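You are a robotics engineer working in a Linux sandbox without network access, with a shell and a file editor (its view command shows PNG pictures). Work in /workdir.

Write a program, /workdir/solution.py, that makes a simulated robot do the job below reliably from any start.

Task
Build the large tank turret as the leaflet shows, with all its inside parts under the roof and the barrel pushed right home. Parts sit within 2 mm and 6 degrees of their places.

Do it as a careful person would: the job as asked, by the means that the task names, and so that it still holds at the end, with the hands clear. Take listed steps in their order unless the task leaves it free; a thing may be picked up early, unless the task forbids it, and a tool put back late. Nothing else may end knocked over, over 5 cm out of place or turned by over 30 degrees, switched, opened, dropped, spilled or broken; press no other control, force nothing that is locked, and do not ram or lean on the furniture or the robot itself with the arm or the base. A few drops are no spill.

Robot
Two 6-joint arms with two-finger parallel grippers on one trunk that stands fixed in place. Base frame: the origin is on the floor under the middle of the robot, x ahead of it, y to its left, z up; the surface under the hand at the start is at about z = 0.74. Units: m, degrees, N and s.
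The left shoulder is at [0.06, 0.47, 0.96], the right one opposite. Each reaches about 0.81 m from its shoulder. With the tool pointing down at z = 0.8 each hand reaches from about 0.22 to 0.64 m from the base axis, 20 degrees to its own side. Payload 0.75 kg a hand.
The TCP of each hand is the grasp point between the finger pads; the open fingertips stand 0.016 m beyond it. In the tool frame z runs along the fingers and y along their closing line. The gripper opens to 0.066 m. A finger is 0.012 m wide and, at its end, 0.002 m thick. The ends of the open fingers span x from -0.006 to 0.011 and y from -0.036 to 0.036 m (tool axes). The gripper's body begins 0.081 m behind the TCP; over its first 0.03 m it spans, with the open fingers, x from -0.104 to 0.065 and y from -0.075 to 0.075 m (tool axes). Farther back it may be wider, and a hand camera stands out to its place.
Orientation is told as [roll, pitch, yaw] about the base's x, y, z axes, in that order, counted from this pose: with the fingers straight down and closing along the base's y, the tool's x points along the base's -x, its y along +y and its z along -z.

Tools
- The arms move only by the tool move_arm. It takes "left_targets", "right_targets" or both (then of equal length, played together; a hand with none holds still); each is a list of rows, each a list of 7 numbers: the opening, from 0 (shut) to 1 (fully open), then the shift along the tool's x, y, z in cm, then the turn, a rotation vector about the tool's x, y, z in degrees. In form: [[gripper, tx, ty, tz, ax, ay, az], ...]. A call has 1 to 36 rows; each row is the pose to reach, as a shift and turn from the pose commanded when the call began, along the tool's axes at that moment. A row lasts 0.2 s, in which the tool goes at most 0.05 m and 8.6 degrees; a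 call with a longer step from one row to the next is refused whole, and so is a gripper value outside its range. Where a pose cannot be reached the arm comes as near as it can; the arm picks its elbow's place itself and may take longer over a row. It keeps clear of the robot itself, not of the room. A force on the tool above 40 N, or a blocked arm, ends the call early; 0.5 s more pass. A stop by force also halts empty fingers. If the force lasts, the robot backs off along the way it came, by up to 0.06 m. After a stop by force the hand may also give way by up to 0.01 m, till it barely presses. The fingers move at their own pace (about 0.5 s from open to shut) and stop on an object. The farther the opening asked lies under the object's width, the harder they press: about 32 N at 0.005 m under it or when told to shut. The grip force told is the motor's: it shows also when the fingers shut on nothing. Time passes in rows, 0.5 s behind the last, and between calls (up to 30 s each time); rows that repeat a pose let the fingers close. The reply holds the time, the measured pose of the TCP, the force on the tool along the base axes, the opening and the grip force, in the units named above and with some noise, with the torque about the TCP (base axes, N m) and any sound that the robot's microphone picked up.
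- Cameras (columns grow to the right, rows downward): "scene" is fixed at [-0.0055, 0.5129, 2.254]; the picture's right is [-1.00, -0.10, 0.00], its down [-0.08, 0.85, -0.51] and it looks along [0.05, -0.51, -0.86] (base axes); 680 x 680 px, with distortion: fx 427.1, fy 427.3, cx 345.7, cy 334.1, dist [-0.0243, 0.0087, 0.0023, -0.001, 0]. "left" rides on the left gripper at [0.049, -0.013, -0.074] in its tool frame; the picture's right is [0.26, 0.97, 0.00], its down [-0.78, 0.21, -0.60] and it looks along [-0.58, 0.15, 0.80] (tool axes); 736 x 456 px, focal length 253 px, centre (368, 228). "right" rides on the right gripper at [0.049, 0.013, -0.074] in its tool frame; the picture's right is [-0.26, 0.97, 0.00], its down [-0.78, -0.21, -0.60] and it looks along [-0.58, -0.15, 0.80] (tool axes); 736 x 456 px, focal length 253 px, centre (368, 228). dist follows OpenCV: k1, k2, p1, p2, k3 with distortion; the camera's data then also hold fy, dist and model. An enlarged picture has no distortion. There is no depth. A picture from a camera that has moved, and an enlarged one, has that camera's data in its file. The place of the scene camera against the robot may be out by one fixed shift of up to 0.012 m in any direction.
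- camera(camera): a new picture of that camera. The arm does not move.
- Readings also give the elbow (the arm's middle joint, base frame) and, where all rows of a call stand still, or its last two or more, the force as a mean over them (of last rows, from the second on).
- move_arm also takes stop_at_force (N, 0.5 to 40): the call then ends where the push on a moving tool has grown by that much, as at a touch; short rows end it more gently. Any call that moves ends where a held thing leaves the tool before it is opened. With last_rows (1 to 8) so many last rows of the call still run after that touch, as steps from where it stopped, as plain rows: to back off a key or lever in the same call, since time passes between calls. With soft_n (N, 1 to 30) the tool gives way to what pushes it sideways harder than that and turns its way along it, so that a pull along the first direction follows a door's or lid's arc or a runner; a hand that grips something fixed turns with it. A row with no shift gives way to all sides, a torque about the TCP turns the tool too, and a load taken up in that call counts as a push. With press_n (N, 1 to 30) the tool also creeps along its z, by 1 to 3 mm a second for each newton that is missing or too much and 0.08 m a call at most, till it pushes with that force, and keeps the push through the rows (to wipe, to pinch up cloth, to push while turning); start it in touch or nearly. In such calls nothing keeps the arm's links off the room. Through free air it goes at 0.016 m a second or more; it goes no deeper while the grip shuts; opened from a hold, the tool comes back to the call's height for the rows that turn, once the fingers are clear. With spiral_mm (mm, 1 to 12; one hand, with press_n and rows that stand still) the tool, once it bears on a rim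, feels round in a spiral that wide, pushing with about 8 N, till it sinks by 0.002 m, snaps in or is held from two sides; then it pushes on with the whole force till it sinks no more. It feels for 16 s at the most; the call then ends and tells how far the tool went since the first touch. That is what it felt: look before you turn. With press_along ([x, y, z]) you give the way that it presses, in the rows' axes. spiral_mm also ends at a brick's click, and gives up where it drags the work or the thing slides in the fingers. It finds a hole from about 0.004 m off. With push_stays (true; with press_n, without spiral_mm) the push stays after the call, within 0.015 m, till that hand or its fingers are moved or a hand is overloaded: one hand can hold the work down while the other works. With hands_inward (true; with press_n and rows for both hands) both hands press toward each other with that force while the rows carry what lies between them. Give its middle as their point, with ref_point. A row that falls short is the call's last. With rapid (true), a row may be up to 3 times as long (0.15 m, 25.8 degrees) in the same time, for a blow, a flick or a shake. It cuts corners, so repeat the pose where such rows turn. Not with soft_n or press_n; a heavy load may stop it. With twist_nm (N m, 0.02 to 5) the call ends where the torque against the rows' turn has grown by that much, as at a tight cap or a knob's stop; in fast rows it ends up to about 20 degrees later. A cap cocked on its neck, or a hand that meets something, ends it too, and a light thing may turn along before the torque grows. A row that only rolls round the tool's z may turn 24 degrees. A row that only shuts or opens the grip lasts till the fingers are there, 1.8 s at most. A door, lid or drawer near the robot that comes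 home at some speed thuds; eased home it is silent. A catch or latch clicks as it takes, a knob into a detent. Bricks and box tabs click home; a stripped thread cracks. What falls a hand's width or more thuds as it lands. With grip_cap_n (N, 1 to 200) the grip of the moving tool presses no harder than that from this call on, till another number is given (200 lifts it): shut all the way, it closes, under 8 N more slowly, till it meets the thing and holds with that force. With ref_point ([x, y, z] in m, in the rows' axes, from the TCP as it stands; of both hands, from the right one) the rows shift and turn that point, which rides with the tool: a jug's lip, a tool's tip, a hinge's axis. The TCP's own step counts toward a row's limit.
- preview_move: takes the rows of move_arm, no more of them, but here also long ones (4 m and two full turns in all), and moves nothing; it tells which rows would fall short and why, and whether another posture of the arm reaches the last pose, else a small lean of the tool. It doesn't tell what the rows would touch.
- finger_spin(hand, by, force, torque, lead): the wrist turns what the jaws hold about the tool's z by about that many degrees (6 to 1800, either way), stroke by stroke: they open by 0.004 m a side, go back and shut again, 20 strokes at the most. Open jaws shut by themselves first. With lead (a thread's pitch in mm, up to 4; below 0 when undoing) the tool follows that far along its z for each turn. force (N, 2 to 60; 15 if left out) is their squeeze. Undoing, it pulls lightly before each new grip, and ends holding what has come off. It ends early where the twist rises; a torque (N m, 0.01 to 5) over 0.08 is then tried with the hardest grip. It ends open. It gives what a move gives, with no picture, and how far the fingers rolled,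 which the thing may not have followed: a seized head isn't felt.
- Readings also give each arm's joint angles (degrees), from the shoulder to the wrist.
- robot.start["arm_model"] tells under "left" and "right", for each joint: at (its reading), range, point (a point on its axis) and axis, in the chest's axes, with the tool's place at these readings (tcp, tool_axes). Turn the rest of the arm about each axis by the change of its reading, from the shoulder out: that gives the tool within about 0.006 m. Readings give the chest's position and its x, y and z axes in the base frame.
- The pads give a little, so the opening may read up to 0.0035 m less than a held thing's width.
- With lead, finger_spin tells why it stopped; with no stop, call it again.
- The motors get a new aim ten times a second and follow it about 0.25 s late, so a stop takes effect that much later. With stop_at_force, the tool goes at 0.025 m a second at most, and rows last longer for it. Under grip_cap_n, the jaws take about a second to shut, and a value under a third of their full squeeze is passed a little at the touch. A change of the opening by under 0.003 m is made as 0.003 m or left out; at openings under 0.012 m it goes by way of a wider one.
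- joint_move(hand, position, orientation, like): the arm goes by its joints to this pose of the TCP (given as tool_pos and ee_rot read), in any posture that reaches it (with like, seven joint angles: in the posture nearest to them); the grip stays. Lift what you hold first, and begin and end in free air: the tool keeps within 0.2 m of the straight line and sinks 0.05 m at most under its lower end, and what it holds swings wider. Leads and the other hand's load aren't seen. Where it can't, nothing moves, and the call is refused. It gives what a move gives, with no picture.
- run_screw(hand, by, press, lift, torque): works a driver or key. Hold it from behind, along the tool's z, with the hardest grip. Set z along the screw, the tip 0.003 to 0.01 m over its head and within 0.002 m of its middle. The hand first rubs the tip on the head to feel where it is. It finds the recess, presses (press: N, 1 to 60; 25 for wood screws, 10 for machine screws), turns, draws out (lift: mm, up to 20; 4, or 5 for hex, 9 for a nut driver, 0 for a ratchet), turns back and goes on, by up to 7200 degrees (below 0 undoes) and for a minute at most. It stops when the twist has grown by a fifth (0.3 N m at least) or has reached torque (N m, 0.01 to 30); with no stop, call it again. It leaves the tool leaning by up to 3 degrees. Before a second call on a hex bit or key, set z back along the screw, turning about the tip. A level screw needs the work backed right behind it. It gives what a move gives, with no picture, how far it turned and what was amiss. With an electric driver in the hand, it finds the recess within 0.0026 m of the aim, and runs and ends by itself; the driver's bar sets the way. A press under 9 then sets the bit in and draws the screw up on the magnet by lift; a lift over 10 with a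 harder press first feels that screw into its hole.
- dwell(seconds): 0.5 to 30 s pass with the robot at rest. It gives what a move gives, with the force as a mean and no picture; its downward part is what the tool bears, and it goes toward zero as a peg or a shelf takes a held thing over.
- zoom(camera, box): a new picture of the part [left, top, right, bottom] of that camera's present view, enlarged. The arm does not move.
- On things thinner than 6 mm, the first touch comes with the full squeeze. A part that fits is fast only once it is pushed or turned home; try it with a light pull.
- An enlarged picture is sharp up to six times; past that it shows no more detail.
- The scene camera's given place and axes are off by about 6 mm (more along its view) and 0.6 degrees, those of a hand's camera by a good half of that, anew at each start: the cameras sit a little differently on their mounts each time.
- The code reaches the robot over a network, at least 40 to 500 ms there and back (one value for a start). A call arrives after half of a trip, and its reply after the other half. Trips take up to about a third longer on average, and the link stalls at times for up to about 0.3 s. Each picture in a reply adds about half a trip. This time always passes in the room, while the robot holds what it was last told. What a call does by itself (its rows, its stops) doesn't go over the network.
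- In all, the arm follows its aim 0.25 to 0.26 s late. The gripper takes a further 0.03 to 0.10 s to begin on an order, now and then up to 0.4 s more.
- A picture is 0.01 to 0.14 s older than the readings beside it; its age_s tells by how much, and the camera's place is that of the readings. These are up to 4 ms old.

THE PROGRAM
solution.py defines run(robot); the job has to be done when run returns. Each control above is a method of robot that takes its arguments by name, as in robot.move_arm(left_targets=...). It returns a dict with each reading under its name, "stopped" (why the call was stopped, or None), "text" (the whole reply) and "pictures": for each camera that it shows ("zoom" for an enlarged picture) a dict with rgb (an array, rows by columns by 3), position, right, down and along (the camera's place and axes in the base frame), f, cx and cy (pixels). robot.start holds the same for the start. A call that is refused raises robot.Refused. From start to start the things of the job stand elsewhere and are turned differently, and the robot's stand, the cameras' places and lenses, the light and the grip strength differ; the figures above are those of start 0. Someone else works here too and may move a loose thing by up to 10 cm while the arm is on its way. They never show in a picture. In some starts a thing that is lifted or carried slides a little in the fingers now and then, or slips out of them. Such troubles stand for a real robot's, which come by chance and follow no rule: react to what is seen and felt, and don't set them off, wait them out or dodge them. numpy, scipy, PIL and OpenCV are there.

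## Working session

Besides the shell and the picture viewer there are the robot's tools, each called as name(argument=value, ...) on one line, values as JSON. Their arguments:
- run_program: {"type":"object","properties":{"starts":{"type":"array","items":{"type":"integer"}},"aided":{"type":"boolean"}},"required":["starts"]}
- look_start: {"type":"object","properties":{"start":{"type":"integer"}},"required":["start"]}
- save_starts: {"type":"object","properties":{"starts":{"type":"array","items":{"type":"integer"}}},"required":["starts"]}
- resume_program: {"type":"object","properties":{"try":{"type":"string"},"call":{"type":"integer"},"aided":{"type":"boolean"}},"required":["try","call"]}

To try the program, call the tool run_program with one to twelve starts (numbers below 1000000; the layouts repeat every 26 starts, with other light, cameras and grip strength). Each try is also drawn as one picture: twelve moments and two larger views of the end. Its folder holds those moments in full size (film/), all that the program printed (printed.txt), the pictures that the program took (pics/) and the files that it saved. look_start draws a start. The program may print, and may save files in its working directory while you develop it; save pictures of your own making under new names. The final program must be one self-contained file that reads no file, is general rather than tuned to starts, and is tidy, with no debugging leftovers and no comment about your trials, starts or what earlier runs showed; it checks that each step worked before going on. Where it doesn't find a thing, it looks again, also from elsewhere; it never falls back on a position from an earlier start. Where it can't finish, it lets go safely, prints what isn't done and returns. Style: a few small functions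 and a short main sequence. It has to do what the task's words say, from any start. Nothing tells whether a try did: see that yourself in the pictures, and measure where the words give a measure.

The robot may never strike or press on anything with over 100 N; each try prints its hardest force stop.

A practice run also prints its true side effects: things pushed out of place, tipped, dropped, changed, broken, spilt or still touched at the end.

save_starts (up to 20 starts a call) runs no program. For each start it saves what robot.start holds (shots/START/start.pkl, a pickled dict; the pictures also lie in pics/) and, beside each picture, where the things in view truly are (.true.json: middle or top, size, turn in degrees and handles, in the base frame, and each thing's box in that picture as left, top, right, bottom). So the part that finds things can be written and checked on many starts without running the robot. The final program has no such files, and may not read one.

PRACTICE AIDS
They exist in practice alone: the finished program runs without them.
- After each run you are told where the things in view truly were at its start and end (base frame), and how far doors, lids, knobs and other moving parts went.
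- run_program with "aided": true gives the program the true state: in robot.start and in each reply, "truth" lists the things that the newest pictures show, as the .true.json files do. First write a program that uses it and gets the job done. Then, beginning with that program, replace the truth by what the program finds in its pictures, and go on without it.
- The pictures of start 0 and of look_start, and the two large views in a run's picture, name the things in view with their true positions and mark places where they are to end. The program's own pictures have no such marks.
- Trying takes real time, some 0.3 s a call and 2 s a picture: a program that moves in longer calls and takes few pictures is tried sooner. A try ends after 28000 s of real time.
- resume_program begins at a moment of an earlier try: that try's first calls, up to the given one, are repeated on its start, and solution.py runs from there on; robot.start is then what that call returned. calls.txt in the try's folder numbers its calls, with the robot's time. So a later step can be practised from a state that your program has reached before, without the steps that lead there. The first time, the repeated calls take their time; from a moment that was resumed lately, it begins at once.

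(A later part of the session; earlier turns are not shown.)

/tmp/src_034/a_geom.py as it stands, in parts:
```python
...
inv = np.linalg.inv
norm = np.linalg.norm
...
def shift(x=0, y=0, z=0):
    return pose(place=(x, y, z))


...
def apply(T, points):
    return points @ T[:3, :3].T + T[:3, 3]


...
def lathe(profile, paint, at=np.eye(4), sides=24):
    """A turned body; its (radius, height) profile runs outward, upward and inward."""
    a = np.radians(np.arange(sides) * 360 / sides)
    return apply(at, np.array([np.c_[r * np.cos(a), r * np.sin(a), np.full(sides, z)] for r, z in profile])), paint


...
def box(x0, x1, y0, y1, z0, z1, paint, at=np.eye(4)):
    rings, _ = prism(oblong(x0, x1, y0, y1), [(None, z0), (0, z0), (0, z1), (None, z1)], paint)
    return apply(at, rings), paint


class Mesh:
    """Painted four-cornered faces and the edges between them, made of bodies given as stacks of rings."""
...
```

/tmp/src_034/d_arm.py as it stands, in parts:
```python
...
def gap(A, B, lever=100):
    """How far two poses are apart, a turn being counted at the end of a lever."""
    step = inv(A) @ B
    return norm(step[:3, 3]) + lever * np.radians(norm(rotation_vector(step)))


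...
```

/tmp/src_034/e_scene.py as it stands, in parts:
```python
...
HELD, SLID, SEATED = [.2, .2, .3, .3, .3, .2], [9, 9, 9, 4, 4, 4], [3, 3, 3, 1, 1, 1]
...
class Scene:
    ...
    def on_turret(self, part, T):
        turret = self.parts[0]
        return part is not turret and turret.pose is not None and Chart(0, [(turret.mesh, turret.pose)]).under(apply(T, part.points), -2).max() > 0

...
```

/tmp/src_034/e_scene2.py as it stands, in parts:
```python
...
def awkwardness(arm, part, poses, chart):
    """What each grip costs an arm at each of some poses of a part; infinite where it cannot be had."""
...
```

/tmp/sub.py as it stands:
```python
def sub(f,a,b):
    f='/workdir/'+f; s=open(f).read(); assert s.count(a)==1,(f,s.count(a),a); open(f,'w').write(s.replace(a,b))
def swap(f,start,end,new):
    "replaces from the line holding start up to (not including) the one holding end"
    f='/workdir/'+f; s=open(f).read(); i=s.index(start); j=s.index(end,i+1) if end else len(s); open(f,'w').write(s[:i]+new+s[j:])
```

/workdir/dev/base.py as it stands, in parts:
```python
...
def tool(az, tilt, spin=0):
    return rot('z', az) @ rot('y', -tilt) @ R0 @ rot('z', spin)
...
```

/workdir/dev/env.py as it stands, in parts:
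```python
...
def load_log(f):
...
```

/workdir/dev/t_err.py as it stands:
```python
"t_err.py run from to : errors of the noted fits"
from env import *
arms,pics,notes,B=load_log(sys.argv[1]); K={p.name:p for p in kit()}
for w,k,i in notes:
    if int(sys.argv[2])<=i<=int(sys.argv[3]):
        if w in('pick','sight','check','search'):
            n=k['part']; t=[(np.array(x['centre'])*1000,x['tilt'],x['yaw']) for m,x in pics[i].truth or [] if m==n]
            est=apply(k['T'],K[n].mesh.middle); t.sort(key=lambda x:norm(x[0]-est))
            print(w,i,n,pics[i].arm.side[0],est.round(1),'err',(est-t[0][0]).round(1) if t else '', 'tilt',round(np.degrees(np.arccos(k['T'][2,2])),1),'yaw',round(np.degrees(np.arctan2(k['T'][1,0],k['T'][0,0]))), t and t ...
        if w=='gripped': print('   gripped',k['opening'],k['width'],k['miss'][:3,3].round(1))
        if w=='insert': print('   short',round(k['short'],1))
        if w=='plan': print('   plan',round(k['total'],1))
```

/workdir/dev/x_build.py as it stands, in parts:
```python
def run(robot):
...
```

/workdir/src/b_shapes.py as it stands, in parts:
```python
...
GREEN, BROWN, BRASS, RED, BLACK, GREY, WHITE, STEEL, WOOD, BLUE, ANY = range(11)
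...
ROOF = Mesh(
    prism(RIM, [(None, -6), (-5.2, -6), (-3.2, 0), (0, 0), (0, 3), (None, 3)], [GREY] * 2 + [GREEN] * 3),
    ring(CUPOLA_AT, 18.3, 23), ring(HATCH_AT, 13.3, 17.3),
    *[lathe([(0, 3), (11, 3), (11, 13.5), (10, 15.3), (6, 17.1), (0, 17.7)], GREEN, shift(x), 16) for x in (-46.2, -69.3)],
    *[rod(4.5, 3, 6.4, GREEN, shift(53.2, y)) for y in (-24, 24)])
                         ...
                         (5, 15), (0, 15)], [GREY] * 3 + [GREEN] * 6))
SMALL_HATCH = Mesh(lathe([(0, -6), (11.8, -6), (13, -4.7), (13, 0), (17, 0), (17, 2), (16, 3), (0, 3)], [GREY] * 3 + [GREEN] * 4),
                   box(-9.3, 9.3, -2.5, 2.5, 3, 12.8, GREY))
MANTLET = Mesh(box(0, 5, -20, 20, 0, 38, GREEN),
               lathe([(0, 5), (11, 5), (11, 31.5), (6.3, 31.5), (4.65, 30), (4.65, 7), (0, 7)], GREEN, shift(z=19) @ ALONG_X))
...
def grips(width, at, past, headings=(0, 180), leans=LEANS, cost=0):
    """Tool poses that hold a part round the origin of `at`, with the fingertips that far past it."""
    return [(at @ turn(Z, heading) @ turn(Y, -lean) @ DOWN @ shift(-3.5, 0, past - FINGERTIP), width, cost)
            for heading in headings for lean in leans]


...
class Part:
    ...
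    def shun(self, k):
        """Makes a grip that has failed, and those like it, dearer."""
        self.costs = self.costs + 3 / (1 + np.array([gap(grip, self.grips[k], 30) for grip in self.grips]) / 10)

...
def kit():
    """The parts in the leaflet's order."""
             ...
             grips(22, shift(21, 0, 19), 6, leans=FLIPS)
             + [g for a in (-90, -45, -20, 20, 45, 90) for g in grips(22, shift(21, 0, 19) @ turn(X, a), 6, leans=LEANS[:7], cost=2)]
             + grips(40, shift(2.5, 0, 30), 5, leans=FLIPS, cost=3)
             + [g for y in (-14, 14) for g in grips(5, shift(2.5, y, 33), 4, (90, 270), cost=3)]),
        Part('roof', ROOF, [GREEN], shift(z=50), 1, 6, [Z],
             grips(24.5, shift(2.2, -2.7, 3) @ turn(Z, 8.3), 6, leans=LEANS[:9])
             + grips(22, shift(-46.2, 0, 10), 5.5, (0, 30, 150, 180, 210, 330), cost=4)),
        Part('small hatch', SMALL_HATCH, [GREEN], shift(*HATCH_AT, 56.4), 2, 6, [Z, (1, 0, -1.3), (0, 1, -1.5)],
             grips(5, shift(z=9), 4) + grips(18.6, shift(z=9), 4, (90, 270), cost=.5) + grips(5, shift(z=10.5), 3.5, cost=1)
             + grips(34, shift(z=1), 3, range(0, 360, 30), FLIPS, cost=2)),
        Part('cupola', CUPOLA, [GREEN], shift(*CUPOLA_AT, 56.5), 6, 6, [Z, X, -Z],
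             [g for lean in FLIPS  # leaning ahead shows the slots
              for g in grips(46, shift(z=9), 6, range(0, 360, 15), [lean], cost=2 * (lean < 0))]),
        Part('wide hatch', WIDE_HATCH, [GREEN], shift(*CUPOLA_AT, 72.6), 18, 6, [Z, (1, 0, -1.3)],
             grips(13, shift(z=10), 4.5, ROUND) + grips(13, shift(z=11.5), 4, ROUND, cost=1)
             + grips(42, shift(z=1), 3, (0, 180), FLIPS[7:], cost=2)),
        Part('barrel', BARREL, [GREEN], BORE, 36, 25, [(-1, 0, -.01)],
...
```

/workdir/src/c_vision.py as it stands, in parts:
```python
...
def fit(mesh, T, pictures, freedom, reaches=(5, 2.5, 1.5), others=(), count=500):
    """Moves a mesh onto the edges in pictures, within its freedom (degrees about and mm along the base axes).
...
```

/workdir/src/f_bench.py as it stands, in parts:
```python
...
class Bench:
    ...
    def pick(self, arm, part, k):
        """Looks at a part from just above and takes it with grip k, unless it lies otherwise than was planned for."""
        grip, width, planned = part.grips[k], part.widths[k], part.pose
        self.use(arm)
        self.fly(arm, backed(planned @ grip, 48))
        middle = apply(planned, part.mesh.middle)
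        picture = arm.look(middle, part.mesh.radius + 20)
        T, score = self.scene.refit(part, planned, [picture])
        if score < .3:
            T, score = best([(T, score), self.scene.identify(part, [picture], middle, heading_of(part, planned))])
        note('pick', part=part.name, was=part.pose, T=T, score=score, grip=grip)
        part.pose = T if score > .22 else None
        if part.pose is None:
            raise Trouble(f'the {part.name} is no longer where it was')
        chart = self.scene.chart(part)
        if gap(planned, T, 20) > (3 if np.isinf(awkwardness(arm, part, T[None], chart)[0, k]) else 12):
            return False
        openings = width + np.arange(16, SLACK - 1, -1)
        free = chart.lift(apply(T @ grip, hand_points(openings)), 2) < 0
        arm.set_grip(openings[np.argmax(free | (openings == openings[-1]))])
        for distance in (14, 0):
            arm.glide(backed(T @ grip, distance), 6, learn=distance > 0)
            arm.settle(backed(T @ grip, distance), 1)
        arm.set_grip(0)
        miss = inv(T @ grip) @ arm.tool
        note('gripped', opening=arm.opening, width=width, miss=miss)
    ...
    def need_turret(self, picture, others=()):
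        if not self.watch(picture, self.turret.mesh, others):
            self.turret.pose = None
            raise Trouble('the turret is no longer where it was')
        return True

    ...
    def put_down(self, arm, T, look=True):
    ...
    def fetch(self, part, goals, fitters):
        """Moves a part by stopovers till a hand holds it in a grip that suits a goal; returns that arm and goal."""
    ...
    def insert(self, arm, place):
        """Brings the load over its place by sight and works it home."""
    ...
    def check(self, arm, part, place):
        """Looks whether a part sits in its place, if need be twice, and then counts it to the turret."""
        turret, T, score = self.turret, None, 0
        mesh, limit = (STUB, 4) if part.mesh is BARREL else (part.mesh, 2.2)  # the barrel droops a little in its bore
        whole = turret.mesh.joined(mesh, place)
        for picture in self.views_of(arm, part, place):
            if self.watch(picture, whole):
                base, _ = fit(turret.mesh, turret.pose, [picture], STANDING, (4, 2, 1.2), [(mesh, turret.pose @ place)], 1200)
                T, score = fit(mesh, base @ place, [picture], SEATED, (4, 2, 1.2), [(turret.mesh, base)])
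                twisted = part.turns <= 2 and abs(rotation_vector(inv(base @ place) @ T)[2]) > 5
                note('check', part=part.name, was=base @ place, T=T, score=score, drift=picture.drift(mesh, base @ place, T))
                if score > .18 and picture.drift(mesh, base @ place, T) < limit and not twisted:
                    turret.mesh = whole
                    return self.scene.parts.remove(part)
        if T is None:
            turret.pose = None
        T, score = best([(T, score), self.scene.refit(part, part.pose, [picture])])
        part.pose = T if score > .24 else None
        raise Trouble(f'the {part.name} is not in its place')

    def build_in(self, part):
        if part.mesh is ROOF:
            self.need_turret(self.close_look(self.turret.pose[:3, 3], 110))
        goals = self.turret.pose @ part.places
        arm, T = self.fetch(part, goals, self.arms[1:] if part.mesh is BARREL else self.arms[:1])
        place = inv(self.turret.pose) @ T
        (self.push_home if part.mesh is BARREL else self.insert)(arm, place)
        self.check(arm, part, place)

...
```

View /workdir/pics/sheet.png

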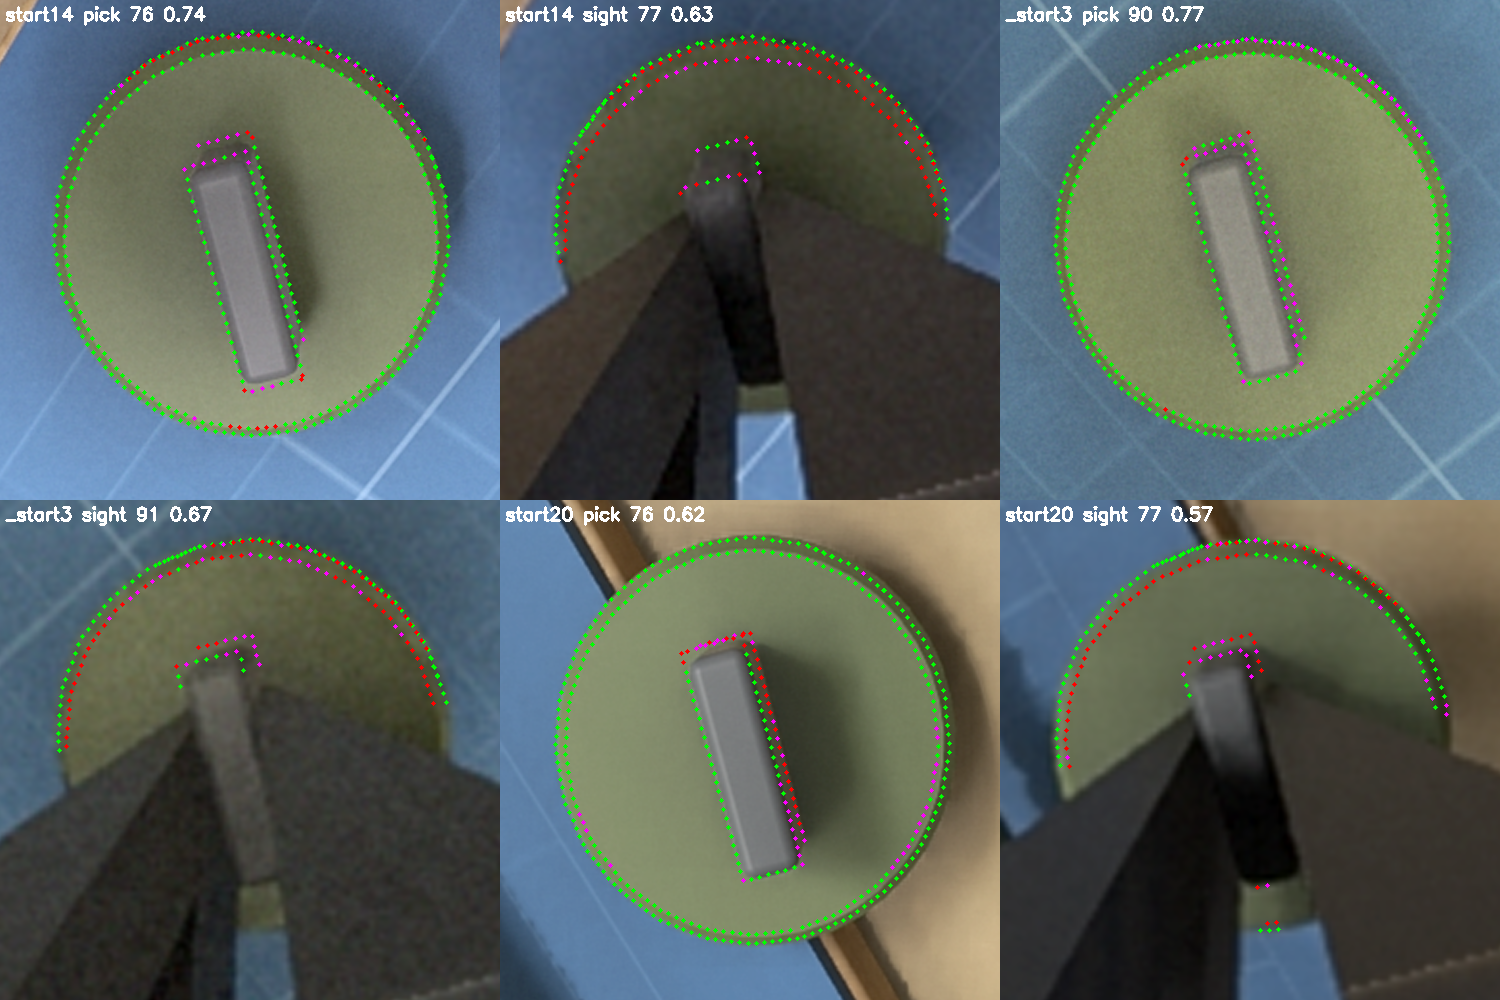

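```bash
cd /workdir/dev; cat > t_sight.py <<'EOF'
"t_sight.py part run... : HELD against SLID fits of the held part, with errors against the truth"
from env import *
K={p.name:p for p in kit()}
names=sys.argv[1].split(',')
NEW={'small hatch':Mesh(lathe([(0, -6), (11.8, -6), (13, -4.7), (13, 0), (17, 0), (17, 1.8), (16.7, 2.6), (15.9, 3), (0, 3)], [GREY] * 3 + [GREEN] * 5),
                   box(-9, 9, -2.4, 2.4, 3, 12.6, GREY))}
for f in sys.argv[2:]:
    arms,pics,notes,B=load_log(f); out=f[-11:]; first=None
    for w,k,i in notes:
        if w=='gripped': first=None
        if w=='sight' and k['part'] in names and k['part']!='barrel':
            part=K[k['part']]; p=pics[i]
            t=[np.array(x['centre'])*1000 for m,x in p.truth or [] if m==part.name]
            if not t: continue
            if first is None: first=inv(p.tool)@k['was']
            t=min(t,key=lambda c:norm(c-apply(k['T'],part.mesh.middle))); out+=f'\n   #{i}'
            for mesh in [part.mesh]+([NEW[part.name]] if part.name in NEW else []):
                (A,a),(S,s)=(fit(mesh,p.tool@first,[p],fr,re) for fr,re in ((HELD,(2.5,1.5,1)),(SLID,(7,4,2,1))))
                out+=f" | held {(apply(A,part.mesh.middle)-t).round(1)} {a:.2f} slid {(apply(S,part.mesh.middle)-t).round(1)} {s:.2f} {'*' if s>1.2*a else ' '}"
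    print(out)
EOF
python3 t_sight.py "small hatch" ../runs/034_start{14,12,3,22,5,17} ../runs/033_start12
```

```text
034_start14
   #77 | held [ 7.6  0.4 -0.3] 0.61 slid [ 7.8  0.2 -0.4] 0.61   | held [ 7.6  0.4 -0.3] 0.63 slid [ 7.8  0.2 -0.2] 0.67  
   #78 | held [7.3 1.6 6.1] 0.50 slid [7.2 1.  1.9] 0.58   | held [7.3 1.7 6.1] 0.50 slid [7.2 1.1 2.2] 0.63 *
   #80 | held [7.6 1.3 0.4] 0.62 slid [7.6 1.4 0.7] 0.66   | held [7.5 1.3 0.4] 0.71 slid [7.6 1.4 0.8] 0.73  
   #81 | held [5.9 1.1 4.2] 0.54 slid [5.8 1.2 2.1] 0.61   | held [5.9 1.1 4.2] 0.55 slid [5.9 1.4 2.6] 0.65  
   #82 | held [6.  1.1 4.6] 0.56 slid [6.  1.2 3.1] 0.61   | held [6.  1.1 4.6] 0.56 slid [6.  1.3 3.6] 0.63  
   #83 | held [5.8 0.9 4.3] 0.56 slid [5.7 1.  3.7] 0.61   | held [5.8 0.9 4.3] 0.58 slid [5.8 1.2 4.3] 0.63  
   #84 | held [6.2 1.3 4.3] 0.52 slid [6.2 1.6 3.3] 0.60   | held [6.3 1.3 4.3] 0.55 slid [6.3 1.7 3.8] 0.63  
   #85 | held [5.6 0.5 4.1] 0.54 slid [5.6 0.7 3.4] 0.59   | held [5.7 0.5 4.1] 0.56 slid [5.7 0.9 4. ] 0.61  
   #86 | held [6.1 1.4 2.9] 0.55 slid [6.1 1.7 2.8] 0.61   | held [6.2 1.4 2.9] 0.56 slid [6.2 1.8 3.3] 0.63  
   #87 | held [5.8 1.3 2.7] 0.52 slid [5.7 1.7 2.8] 0.58   | held [5.8 1.3 2.7] 0.52 slid [5.8 1.8 3.1] 0.59  
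   #89 | held [7.1 2.  0.1] 0.59 slid [7.2 1.8 1.1] 0.67   | held [7.1 2.  0.2] 0.67 slid [7.1 1.7 1.5] 0.74  
   #90 | held [ 6.2  1.  -0.6] 0.49 slid [6.4 1.4 1.1] 0.61 * | held [ 6.   0.8 -0.6] 0.50 slid [6.4 1.5 2.2] 0.63 *
   #91 | held [ 5.9  0.7 -1. ] 0.47 slid [6.  1.2 0.8] 0.59 * | held [ 5.6  0.5 -1. ] 0.47 slid [6.  1.3 1.5] 0.61 *
034_start12
   #79 | held [ 2.1  5.6 -0.6] 0.41 slid [2.  5.8 0.6] 0.63 * | held [ 2.1  5.6 -0.6] 0.41 slid [1.9 5.8 0.7] 0.68 *
   #80 | held [-4.8  2.1  1.7] 0.34 slid [-4.3  2.7  2.4] 0.58 * | held [-4.8  2.1  1.7] 0.33 slid [-4.2  2.7  2.7] 0.61 *
   #82 | held [-1.8  1.2 -0. ] 0.54 slid [-1.2  0.6 -2. ] 0.57   | held [-1.8  1.2  0. ] 0.59 slid [-1.2  0.7 -1.7] 0.62  
   #83 | held [-5.2  1.7  0.7] 0.47 slid [-5.5  1.1  2.7] 0.49   | held [-5.2  1.8  0.7] 0.50 slid [-5.4  1.7  0.8] 0.52  
   #84 | held [-5.3  1.9  1.1] 0.51 slid [-5.3  1.9  1.3] 0.52   | held [-5.3  2.   1.2] 0.54 slid [-5.3  1.8  1.9] 0.55  
/034_start3
   #91 | held [ 7.1  1.9 -0.2] 0.60 slid [7.1 1.9 0.8] 0.66   | held [ 7.1  1.8 -0.2] 0.59 slid [7.2 2.  1.2] 0.71  
   #92 | held [6.4 1.8 0.2] 0.58 slid [6.4 1.9 1.6] 0.64   | held [6.5 1.7 0.2] 0.56 slid [6.5 2.1 2. ] 0.70 *
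   #94 | held [4.7 3.7 0.4] 0.67 slid [4.7 3.6 0.1] 0.69   | held [4.7 3.7 0.4] 0.71 slid [4.7 3.6 0.5] 0.71  
   #95 | held [ 4.1  3.2 -0.4] 0.55 slid [ 4.1  3.4 -0.1] 0.57   | held [ 4.1  3.2 -0.4] 0.56 slid [ 4.4  3.2 -0.4] 0.57  
   #96 | held [ 4.6  3.9 -0.2] 0.53 slid [4.5 4.  0.8] 0.54   | held [ 4.7  3.8 -0.2] 0.52 slid [4.5 3.9 1.8] 0.55  
034_start22
/034_start5
   #84 | held [ 2.4 -2.1 -2.7] 0.34 slid [ 3.2 -2.1 -1.6] 0.47 * | held [ 2.4 -2.  -2.7] 0.30 slid [ 3.  -2.5 -1.8] 0.47 *
   #85 | held [ 0.9 -1.1  2.6] 0.64 slid [ 0.8 -1.1  2.2] 0.65   | held [ 0.9 -1.1  2.6] 0.67 slid [ 0.9 -1.1  2.4] 0.67  
   #87 | held [ 1.1 -2.  -1.3] 0.66 slid [ 1.3 -1.9  0.4] 0.71   | held [ 1.1 -2.  -1.3] 0.69 slid [ 1.3 -1.9  0.5] 0.75  
   #88 | held [ 1.4 -1.7 -1.2] 0.60 slid [ 1.2 -1.6  0.2] 0.63   | held [ 1.4 -1.7 -1.2] 0.62 slid [ 1.2 -1.6  0.6] 0.66  
   #89 | held [ 1.5 -1.4 -1.6] 0.55 slid [ 1.3 -1.2 -0.3] 0.58   | held [ 1.5 -1.4 -1.6] 0.57 slid [ 1.3 -1.2  0.3] 0.61  
034_start17
   #95 | held [-0.3  1.  -0.6] 0.51 slid [-0.3  1.  -0.5] 0.52   | held [-0.3  1.  -0.6] 0.54 slid [-0.3  0.9 -0.2] 0.57  
   #96 | held [-1.1  0.5 -0.9] 0.66 slid [-1.2  0.3 -0.4] 0.68   | held [-1.1  0.5 -0.9] 0.72 slid [-1.3  0.2 -0.1] 0.77  
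   #98 | held [-0.8  1.   0.2] 0.66 slid [-0.9  1.   1.1] 0.69   | held [-0.8  1.   0.2] 0.71 slid [-0.9  0.9  1.4] 0.75  
   #99 | held [-1.9  2.2 -0.5] 0.61 slid [-1.9  2.3  0.2] 0.64   | held [-1.9  2.3 -0.5] 0.60 slid [-1.8  2.3  1. ] 0.65  
   #100 | held [-1.6  2.4 -0.2] 0.58 slid [-1.5  2.4  0.7] 0.63   | held [-1.8  2.3 -0.2] 0.56 slid [-1.5  2.5  1.5] 0.65  
033_start12
   #65 | held [-1.6  2.2  5.1] 0.16 slid [-3.5  2.9  3.2] 0.72 * | held [-1.6  2.1  5.1] 0.13 slid [-3.4  2.9  3.4] 0.72 *
   #67 | held [-4.4  2.2  4. ] 0.53 slid [-4.6  1.9  2.5] 0.54   | held [-4.4  2.2  4. ] 0.54 slid [-4.7  1.9  2.8] 0.55  
   #68 | held [-4.   2.1  3.9] 0.48 slid [-4.2  1.9  3.1] 0.49   | held [-4.   2.1  3.9] 0.48 slid [-4.2  2.   3.4] 0.49  
   #69 | held [-4.3  1.5  3.6] 0.50 slid [-4.5  1.1  2.1] 0.50   | held [-4.3  1.5  3.6] 0.51 slid [-4.4  1.2  2.6] 0.50  
   #70 | held [-5.2  1.4  4.2] 0.49 slid [-5.3  1.3  4.2] 0.51   | held [-5.2  1.4  4.2] 0.50 slid [-5.3  1.4  4.7] 0.48  
   #71 | held [-4.2  1.9  3.2] 0.44 slid [-4.4  1.8  3.3] 0.43   | held [-4.2  2.   3.2] 0.44 slid [-4.3  1.6  3.1] 0.45  
   #72 | held [-4.4  2.1  3.6] 0.50 slid [-4.5  1.9  2.6] 0.50   | held [-4.4  2.1  3.6] 0.52 slid [-4.4  1.9  3.1] 0.51  
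   #73 | held [-4.9  1.7  3.3] 0.50 slid [-5.1  1.7  3.6] 0.50   | held [-4.8  1.8  3.3] 0.50 slid [-5.1  1.6  3.5] 0.51  
   #75 | held [-5.   0.5  0.8] 0.35 slid [-4.1  1.5  0.9] 0.54 * | held [-4.9  0.3  0.8] 0.39 slid [-4.   1.6  1.4] 0.55 *
   #76 | held [-5.6  0.6  1.1] 0.35 slid [-4.8  1.3  1.4] 0.49 * | held [-5.6  0.6  1.1] 0.35 slid [-4.6  1.3  1. ] 0.52 *
```

```bash
cd /workdir; cat > /tmp/e2.py <<'EOF'
import sys; sys.path.insert(0,'/tmp')
from sub import *
swap('src/b_shapes.py',"SMALL_HATCH = Mesh(","MANTLET = Mesh(",'''SMALL_HATCH = Mesh(lathe([(0, -6), (11.8, -6), (13, -4.7), (13, 0), (17.1, 0), (17.1, 1.8), (16.8, 2.6), (16, 3), (0, 3)],
                         [GREY] * 3 + [GREEN] * 5), box(-9, 9, -2.4, 2.4, 3, 12.6, GREY))
''')
sub('src/b_shapes.py',"grips(18.6, shift(z=9)","grips(18, shift(z=9)")
EOF
python3 /tmp/e2.py; cd dev; python3 events.py ../runs/034_start22; python3 t_err.py ../runs/034_start22 55 93
```

```text
034_start22: search#25(radio>radio 0.17) site9 P(rack) P(seat) P(shell) sight#34[7.4mm 2deg s0.34] sight#35[4.3mm 3deg s0.39]
  rack@129: Pw I-0.4 
  radio@157: Pw I-0.3 
  seat@183: Pw I-0.5 
  seat@223: Pw I-0.1 
  breech@262: P sight#57[8.4mm 4deg s0.50] P sight#61[1.8mm 8deg s0.76] P P P P P P P P !!#77 the breech does not come to lie well!! P P P P P Pwwww I1.6  check#93[1.6mm 0deg s0.50]
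  mantlet@542: P P sight#99[3.6mm 9deg s0.70] I-0.4  check#101[1.9mm 0deg s0.59]
  roof@606: Pwwww I1.2  watch#107[1mm s0.22] watch#108[5mm s0.35] check#108[4.4mm 0deg s0.41] !!#108 the roof is not in its place!! watch#109[6mm s0.14] !!#109 the turret is no longer where it was!! search#124(shell>shell 0.02) search#125(shell>shell 0.02) search#126(shell>shell 0.02) search#127(shell>shell 0.06) search#142(shell>shell 0.02) search#143(shell>shell 0.02) search#144(shell>shell 0.02) search#145(shell>shell 0.02) search#160(shell>shell 0.06) search#161(shell>shell 0.02) search#162(shell>shell 0.06) search#163(shell>shell 0.02) search#178(shell>shell 0.02) search#179(shell>shell 0.02) search#180(shell>shell 0.05) search#181(shell>shell 0.02)
check 55 seat l [363.  173.6 762.7] err [ 1.   3.6 -2.3] tilt 0.6 yaw -169 (0, 68.0) 0.85 lean 33
   plan 36.6
pick 56 breech l [689.4 236.6 751.7] err [3.4 4.6 0.7] tilt 90.3 yaw 71 (90, 69.0) 0.44 lean 35
   gripped 39.1 40 [-11.7  -1.   -7.4]
sight 57 breech l [692.5 235.  764.9] err [4.5 5.  0.9] tilt 88.0 yaw 71 (90, 72.0) 0.5 lean 35
sight 58 breech l [426.7   4.  766.4] err [ 7.7  3.  -2.6] tilt 90.3 yaw 90 (92, 91.0) 0.34 lean 33
   plan 21.9
pick 59 breech r [424.1   4.4 759.8] err [4.1 4.4 0.8] tilt 90.3 yaw 91 (90, 92.0) 0.76 lean 8
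   gripped 35.9 37 [-0.6  0.2 -1. ]
sight 60 breech r [424.5   3.8 781. ] err [3.5 3.8 0. ] tilt 90.1 yaw 91 (90, 92.0) 0.69 lean 7
sight 61 breech r [ 450.4 -326.9  769.9] err [3.4 2.1 0.9] tilt 91.4 yaw -135 (90, -135.0) 0.76 lean 8
   plan 14.8
pick 62 breech r [ 451.1 -326.3  758.7] err [ 5.1  2.7 -0.3] tilt 89.9 yaw -135 (90, -135.0) 0.38 lean 40
   plan 21.1
pick 63 breech r [ 450.1 -326.9  759.8] err [4.1 2.1 0.8] tilt 90.1 yaw -135 (90, -135.0) 0.69 lean 3
   gripped 35.9 37 [ 0.4 -0.9 -0.4]
sight 64 breech r [ 450.8 -327.1  779.9] err [3.8 2.9 0.9] tilt 90.8 yaw -135 (90, -135.0) 0.74 lean 8
sight 65 breech r [ 448.8 -327.9  770.1] err [3.8 2.1 0.1] tilt 90.3 yaw -135 (90, -135.0) 0.75 lean 13
   plan 14.8
pick 66 breech r [ 450.9 -326.7  758.9] err [ 4.9  3.3 -0.1] tilt 89.6 yaw -135 (90, -135.0) 0.39 lean 40
   plan 21.1
pick 67 breech r [ 450.1 -327.   759.8] err [4.1 3.  0.8] tilt 90.1 yaw -135 (90, -135.0) 0.69 lean 3
   gripped 35.9 37 [-0.6 -0.2  1.3]
sight 68 breech r [ 451.3 -326.7  778.2] err [4.3 2.3 0.2] tilt 90.9 yaw -135 (90, -135.0) 0.74 lean 8
sight 69 breech r [ 449.2 -327.3  772.7] err [4.2 2.7 0.7] tilt 89.9 yaw -135 (89, -135.0) 0.74 lean 13
   plan 14.8
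pick 70 breech r [ 450.9 -326.2  759. ] err [ 4.9  2.8 -0. ] tilt 89.5 yaw -134 (90, -135.0) 0.4 lean 40
   plan 21.1
pick 71 breech r [ 449.9 -326.8  759.8] err [3.9 2.2 0.8] tilt 90.1 yaw -135 (90, -135.0) 0.69 lean 3
   gripped 35.9 37 [ 0.6 -0.2 -0.4]
sight 72 breech r [ 449.6 -326.7  779. ] err [3.6 2.3 1. ] tilt 90.8 yaw -135 (90, -135.0) 0.75 lean 8
sight 73 breech r [ 450.  -327.2  771.5] err [4.  2.8 0.5] tilt 90.3 yaw -135 (89, -135.0) 0.75 lean 13
   plan 14.8
pick 74 breech r [ 452.1 -326.1  759. ] err [ 6.1  2.9 -0. ] tilt 89.8 yaw -134 (90, -135.0) 0.38 lean 40
   plan 21.1
pick 75 breech r [ 450.6 -326.9  759.9] err [4.6 2.1 0.9] tilt 90.1 yaw -135 (90, -135.0) 0.7 lean 3
   gripped 35.9 37 [ 0.1 -0.   0.7]
sight 76 breech r [ 451.2 -326.8  779.1] err [4.2 2.2 0.1] tilt 90.9 yaw -135 (90, -135.0) 0.74 lean 8
sight 77 breech r [ 449.1 -327.   771.5] err [4.1 2.  0.5] tilt 90.0 yaw -135 (89, -135.0) 0.75 lean 13
   plan 14.8
pick 78 breech r [ 450.8 -326.8  759.2] err [4.8 3.2 0.2] tilt 89.5 yaw -135 (90, -135.0) 0.38 lean 40
   plan 21.1
pick 79 breech r [ 450.1 -327.3  759.8] err [4.1 2.7 0.8] tilt 90.1 yaw -135 (90, -135.0) 0.69 lean 3
   gripped 35.9 37 [ 0.1 -0.3 -0. ]
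sight 80 breech r [ 450.1 -327.8  780.3] err [4.1 2.2 0.3] tilt 90.8 yaw -135 (90, -135.0) 0.74 lean 8
sight 81 breech r [ 450.3 -327.4  771.9] err [4.3 2.6 0.9] tilt 90.2 yaw -135 (89, -135.0) 0.74 lean 13
   plan 14.8
pick 82 breech r [ 451.4 -326.7  759.1] err [5.4 2.3 0.1] tilt 89.7 yaw -135 (90, -135.0) 0.39 lean 40
   plan 21.1
pick 83 breech r [ 450.4 -327.1  759.8] err [4.4 1.9 0.8] tilt 90.1 yaw -135 (90, -135.0) 0.69 lean 3
   gripped 35.9 37 [-0.4 -0.3 -0.8]
sight 84 breech r [ 450.5 -326.8  780.1] err [4.5 2.2 0.1] tilt 90.8 yaw -136 (90, -136.0) 0.75 lean 7
sight 85 breech r [ 449.3 -327.4  770.7] err [4.3 2.6 0.7] tilt 90.2 yaw -135 (89, -135.0) 0.76 lean 12
   plan 16.3
pick 86 breech r [ 450.8 -326.1  759. ] err [4.8 2.9 0. ] tilt 89.6 yaw -134 (90, -135.0) 0.39 lean 40
   gripped 14.5 16 [ 3.5  1.  -3.4]
sight 87 breech r [ 451.  -328.5  776. ] err [ 5.   2.5 -1. ] tilt 93.6 yaw -136 (92, -136.0) 0.36 lean 40
sight 88 breech r [367.2 -49.2 775.2] err [5.2 4.8 0.2] tilt 0.4 yaw 90 (1, 90.0) 0.61 lean 53
   plan 2.3
pick 89 breech l [368.1 -49.2 765.6] err [ 4.1  2.8 -0.4] tilt 0.3 yaw 90 (0, 90.0) 0.8 lean 16
   gripped 22.8 24 [-1.8  0.5 -0.3]
sight 90 breech l [366.6 -46.6 782.3] err [ 3.6  2.4 -0.7] tilt 0.1 yaw 90 (1, 90.0) 0.7 lean 16
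sight 91 breech l [372.6 109.1 823.6] err [1.6 3.1 0.6] tilt 0.4 yaw -109 (1, -110.0) 0.54 lean 17
sight 92 breech l [373.2 109.8 778.6] err [2.2 3.8 0.6] tilt 0.5 yaw -109 (1, -110.0) 0.44 lean 17
   short 1.6
check 93 breech l [372.8 108.8 768.7] err [ 1.8  2.8 -1.3] tilt 3.8 yaw -109 (0, -110.0) 0.5 lean 17
   plan 8.8
```

```bash
cd /workdir; cat > /tmp/e3.py <<'EOF'
import sys; sys.path.insert(0,'/tmp')
from sub import *
sub('src/f_bench.py',"""        if gap(planned, T, 20) > (3 if np.isinf(awkwardness(arm, part, T[None], chart)[0, k]) else 12):
            return False
""","""        barred = np.isinf(awkwardness(arm, part, T[None], chart)[0, k])
        if gap(planned, T, 20) > (5 if barred else 12):
            if barred:
                part.shun(k)
            return False
""")
sub('src/f_bench.py',"""        if T is None:
            turret.pose = None
        T, score = best""","""        T, score = best""")
sub('src/f_bench.py',"""        if part.mesh is ROOF:
            self.need_turret(self.close_look""","""        if part.mesh is ROOF:  # it hides the turret, which therefore is looked at beforehand
            if self.scene.on_turret(part, part.pose):
                self.put_down(*self.fetch(part, None, self.arms))
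            self.need_turret(self.close_look""")
EOF
python3 /tmp/e3.py; ls; ls runs/034_start3; tail -40 runs/034_start3/printed.txt
```

```text
dev
pics
runs
shots
solution.py
src
start0
calls.txt
film
film.png
log.pkl
pics
printed.txt
solution.py
seat: the seat is no longer where it was
not found: seat
[] 118
```

View /workdir/start0/pics/000_scene.png

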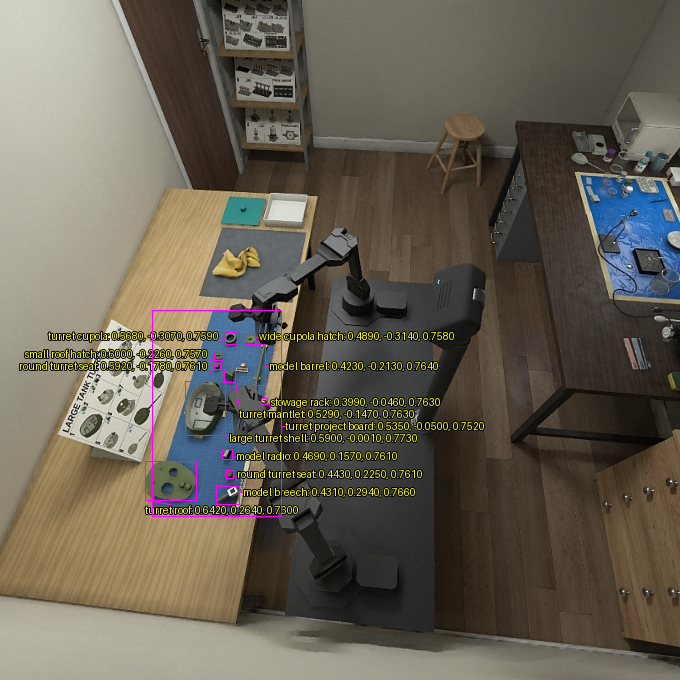

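```bash
cd /workdir; ls -la pics | head -50; ls runs | tr '\n' ' ' | head -c 1500; ls runs/003*/ runs/003*/pics | head -60
```

```text
total 5772
drwxr-xr-x 2 agent agent    4096 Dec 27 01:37 .
drwxr-xr-x 8 agent agent    4096 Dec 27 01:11 ..
-rw-r--r-- 1 agent agent  171115 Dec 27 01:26 layouts.png
-rw-r--r-- 1 agent agent   23264 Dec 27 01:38 plot.png
-rw-r--r-- 1 agent agent  890531 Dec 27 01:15 rect.png
-rw-r--r-- 1 agent agent 1247529 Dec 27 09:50 sheet.png
-rw-r--r-- 1 agent agent 3560356 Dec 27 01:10 sheet2.png
003_start0 004_start0 005_start0 006_start10 007_start10 008_start10 009_start10 010_start10 011_start1 011_start2 011_start4 012_start1 013_start3 014_start3 015_start3 016_start1 016_start13 016_start19 016_start2 016_start22 016_start25 016_start5 016_start6 017_start0 017_start22 017_start5 017_start6 018_start2 019_start2 020_start2 021_start2 022_start2 023_start2 024_start2 025_start2 026_start2 027_start2 027_start21 028_start13 028_start2 028_start21 028_start5 029_start21 030_start13 031_start11 031_start13 031_start19 031_start2 031_start21 031_start22 031_start5 031_start6 032_start2 033_start0 033_start1 033_start10 033_start11 033_start12 033_start22 033_start25 033_start3 033_start4 033_start7 033_start8 033_start9 034_start12 034_start14 034_start15 034_start16 034_start17 034_start18 034_start20 034_start22 034_start23 034_start24 034_start3 034_start5 runs/003_start0/:
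board.png
calls.txt
film
film.png
leaf.png
lleaf.png
pics
printed.txt
rleaf.png
shell.png
solution.py

runs/003_start0/pics:
000_left.json
000_left.png
000_right.json
000_right.png
000_scene.json
000_scene.png
001_zoom.json
001_zoom.png
002_zoom.json
002_zoom.png
003_zoom.json
003_zoom.png
004_zoom.json
004_zoom.png
005_zoom.json
005_zoom.png
006_left.json
006_left.png
```

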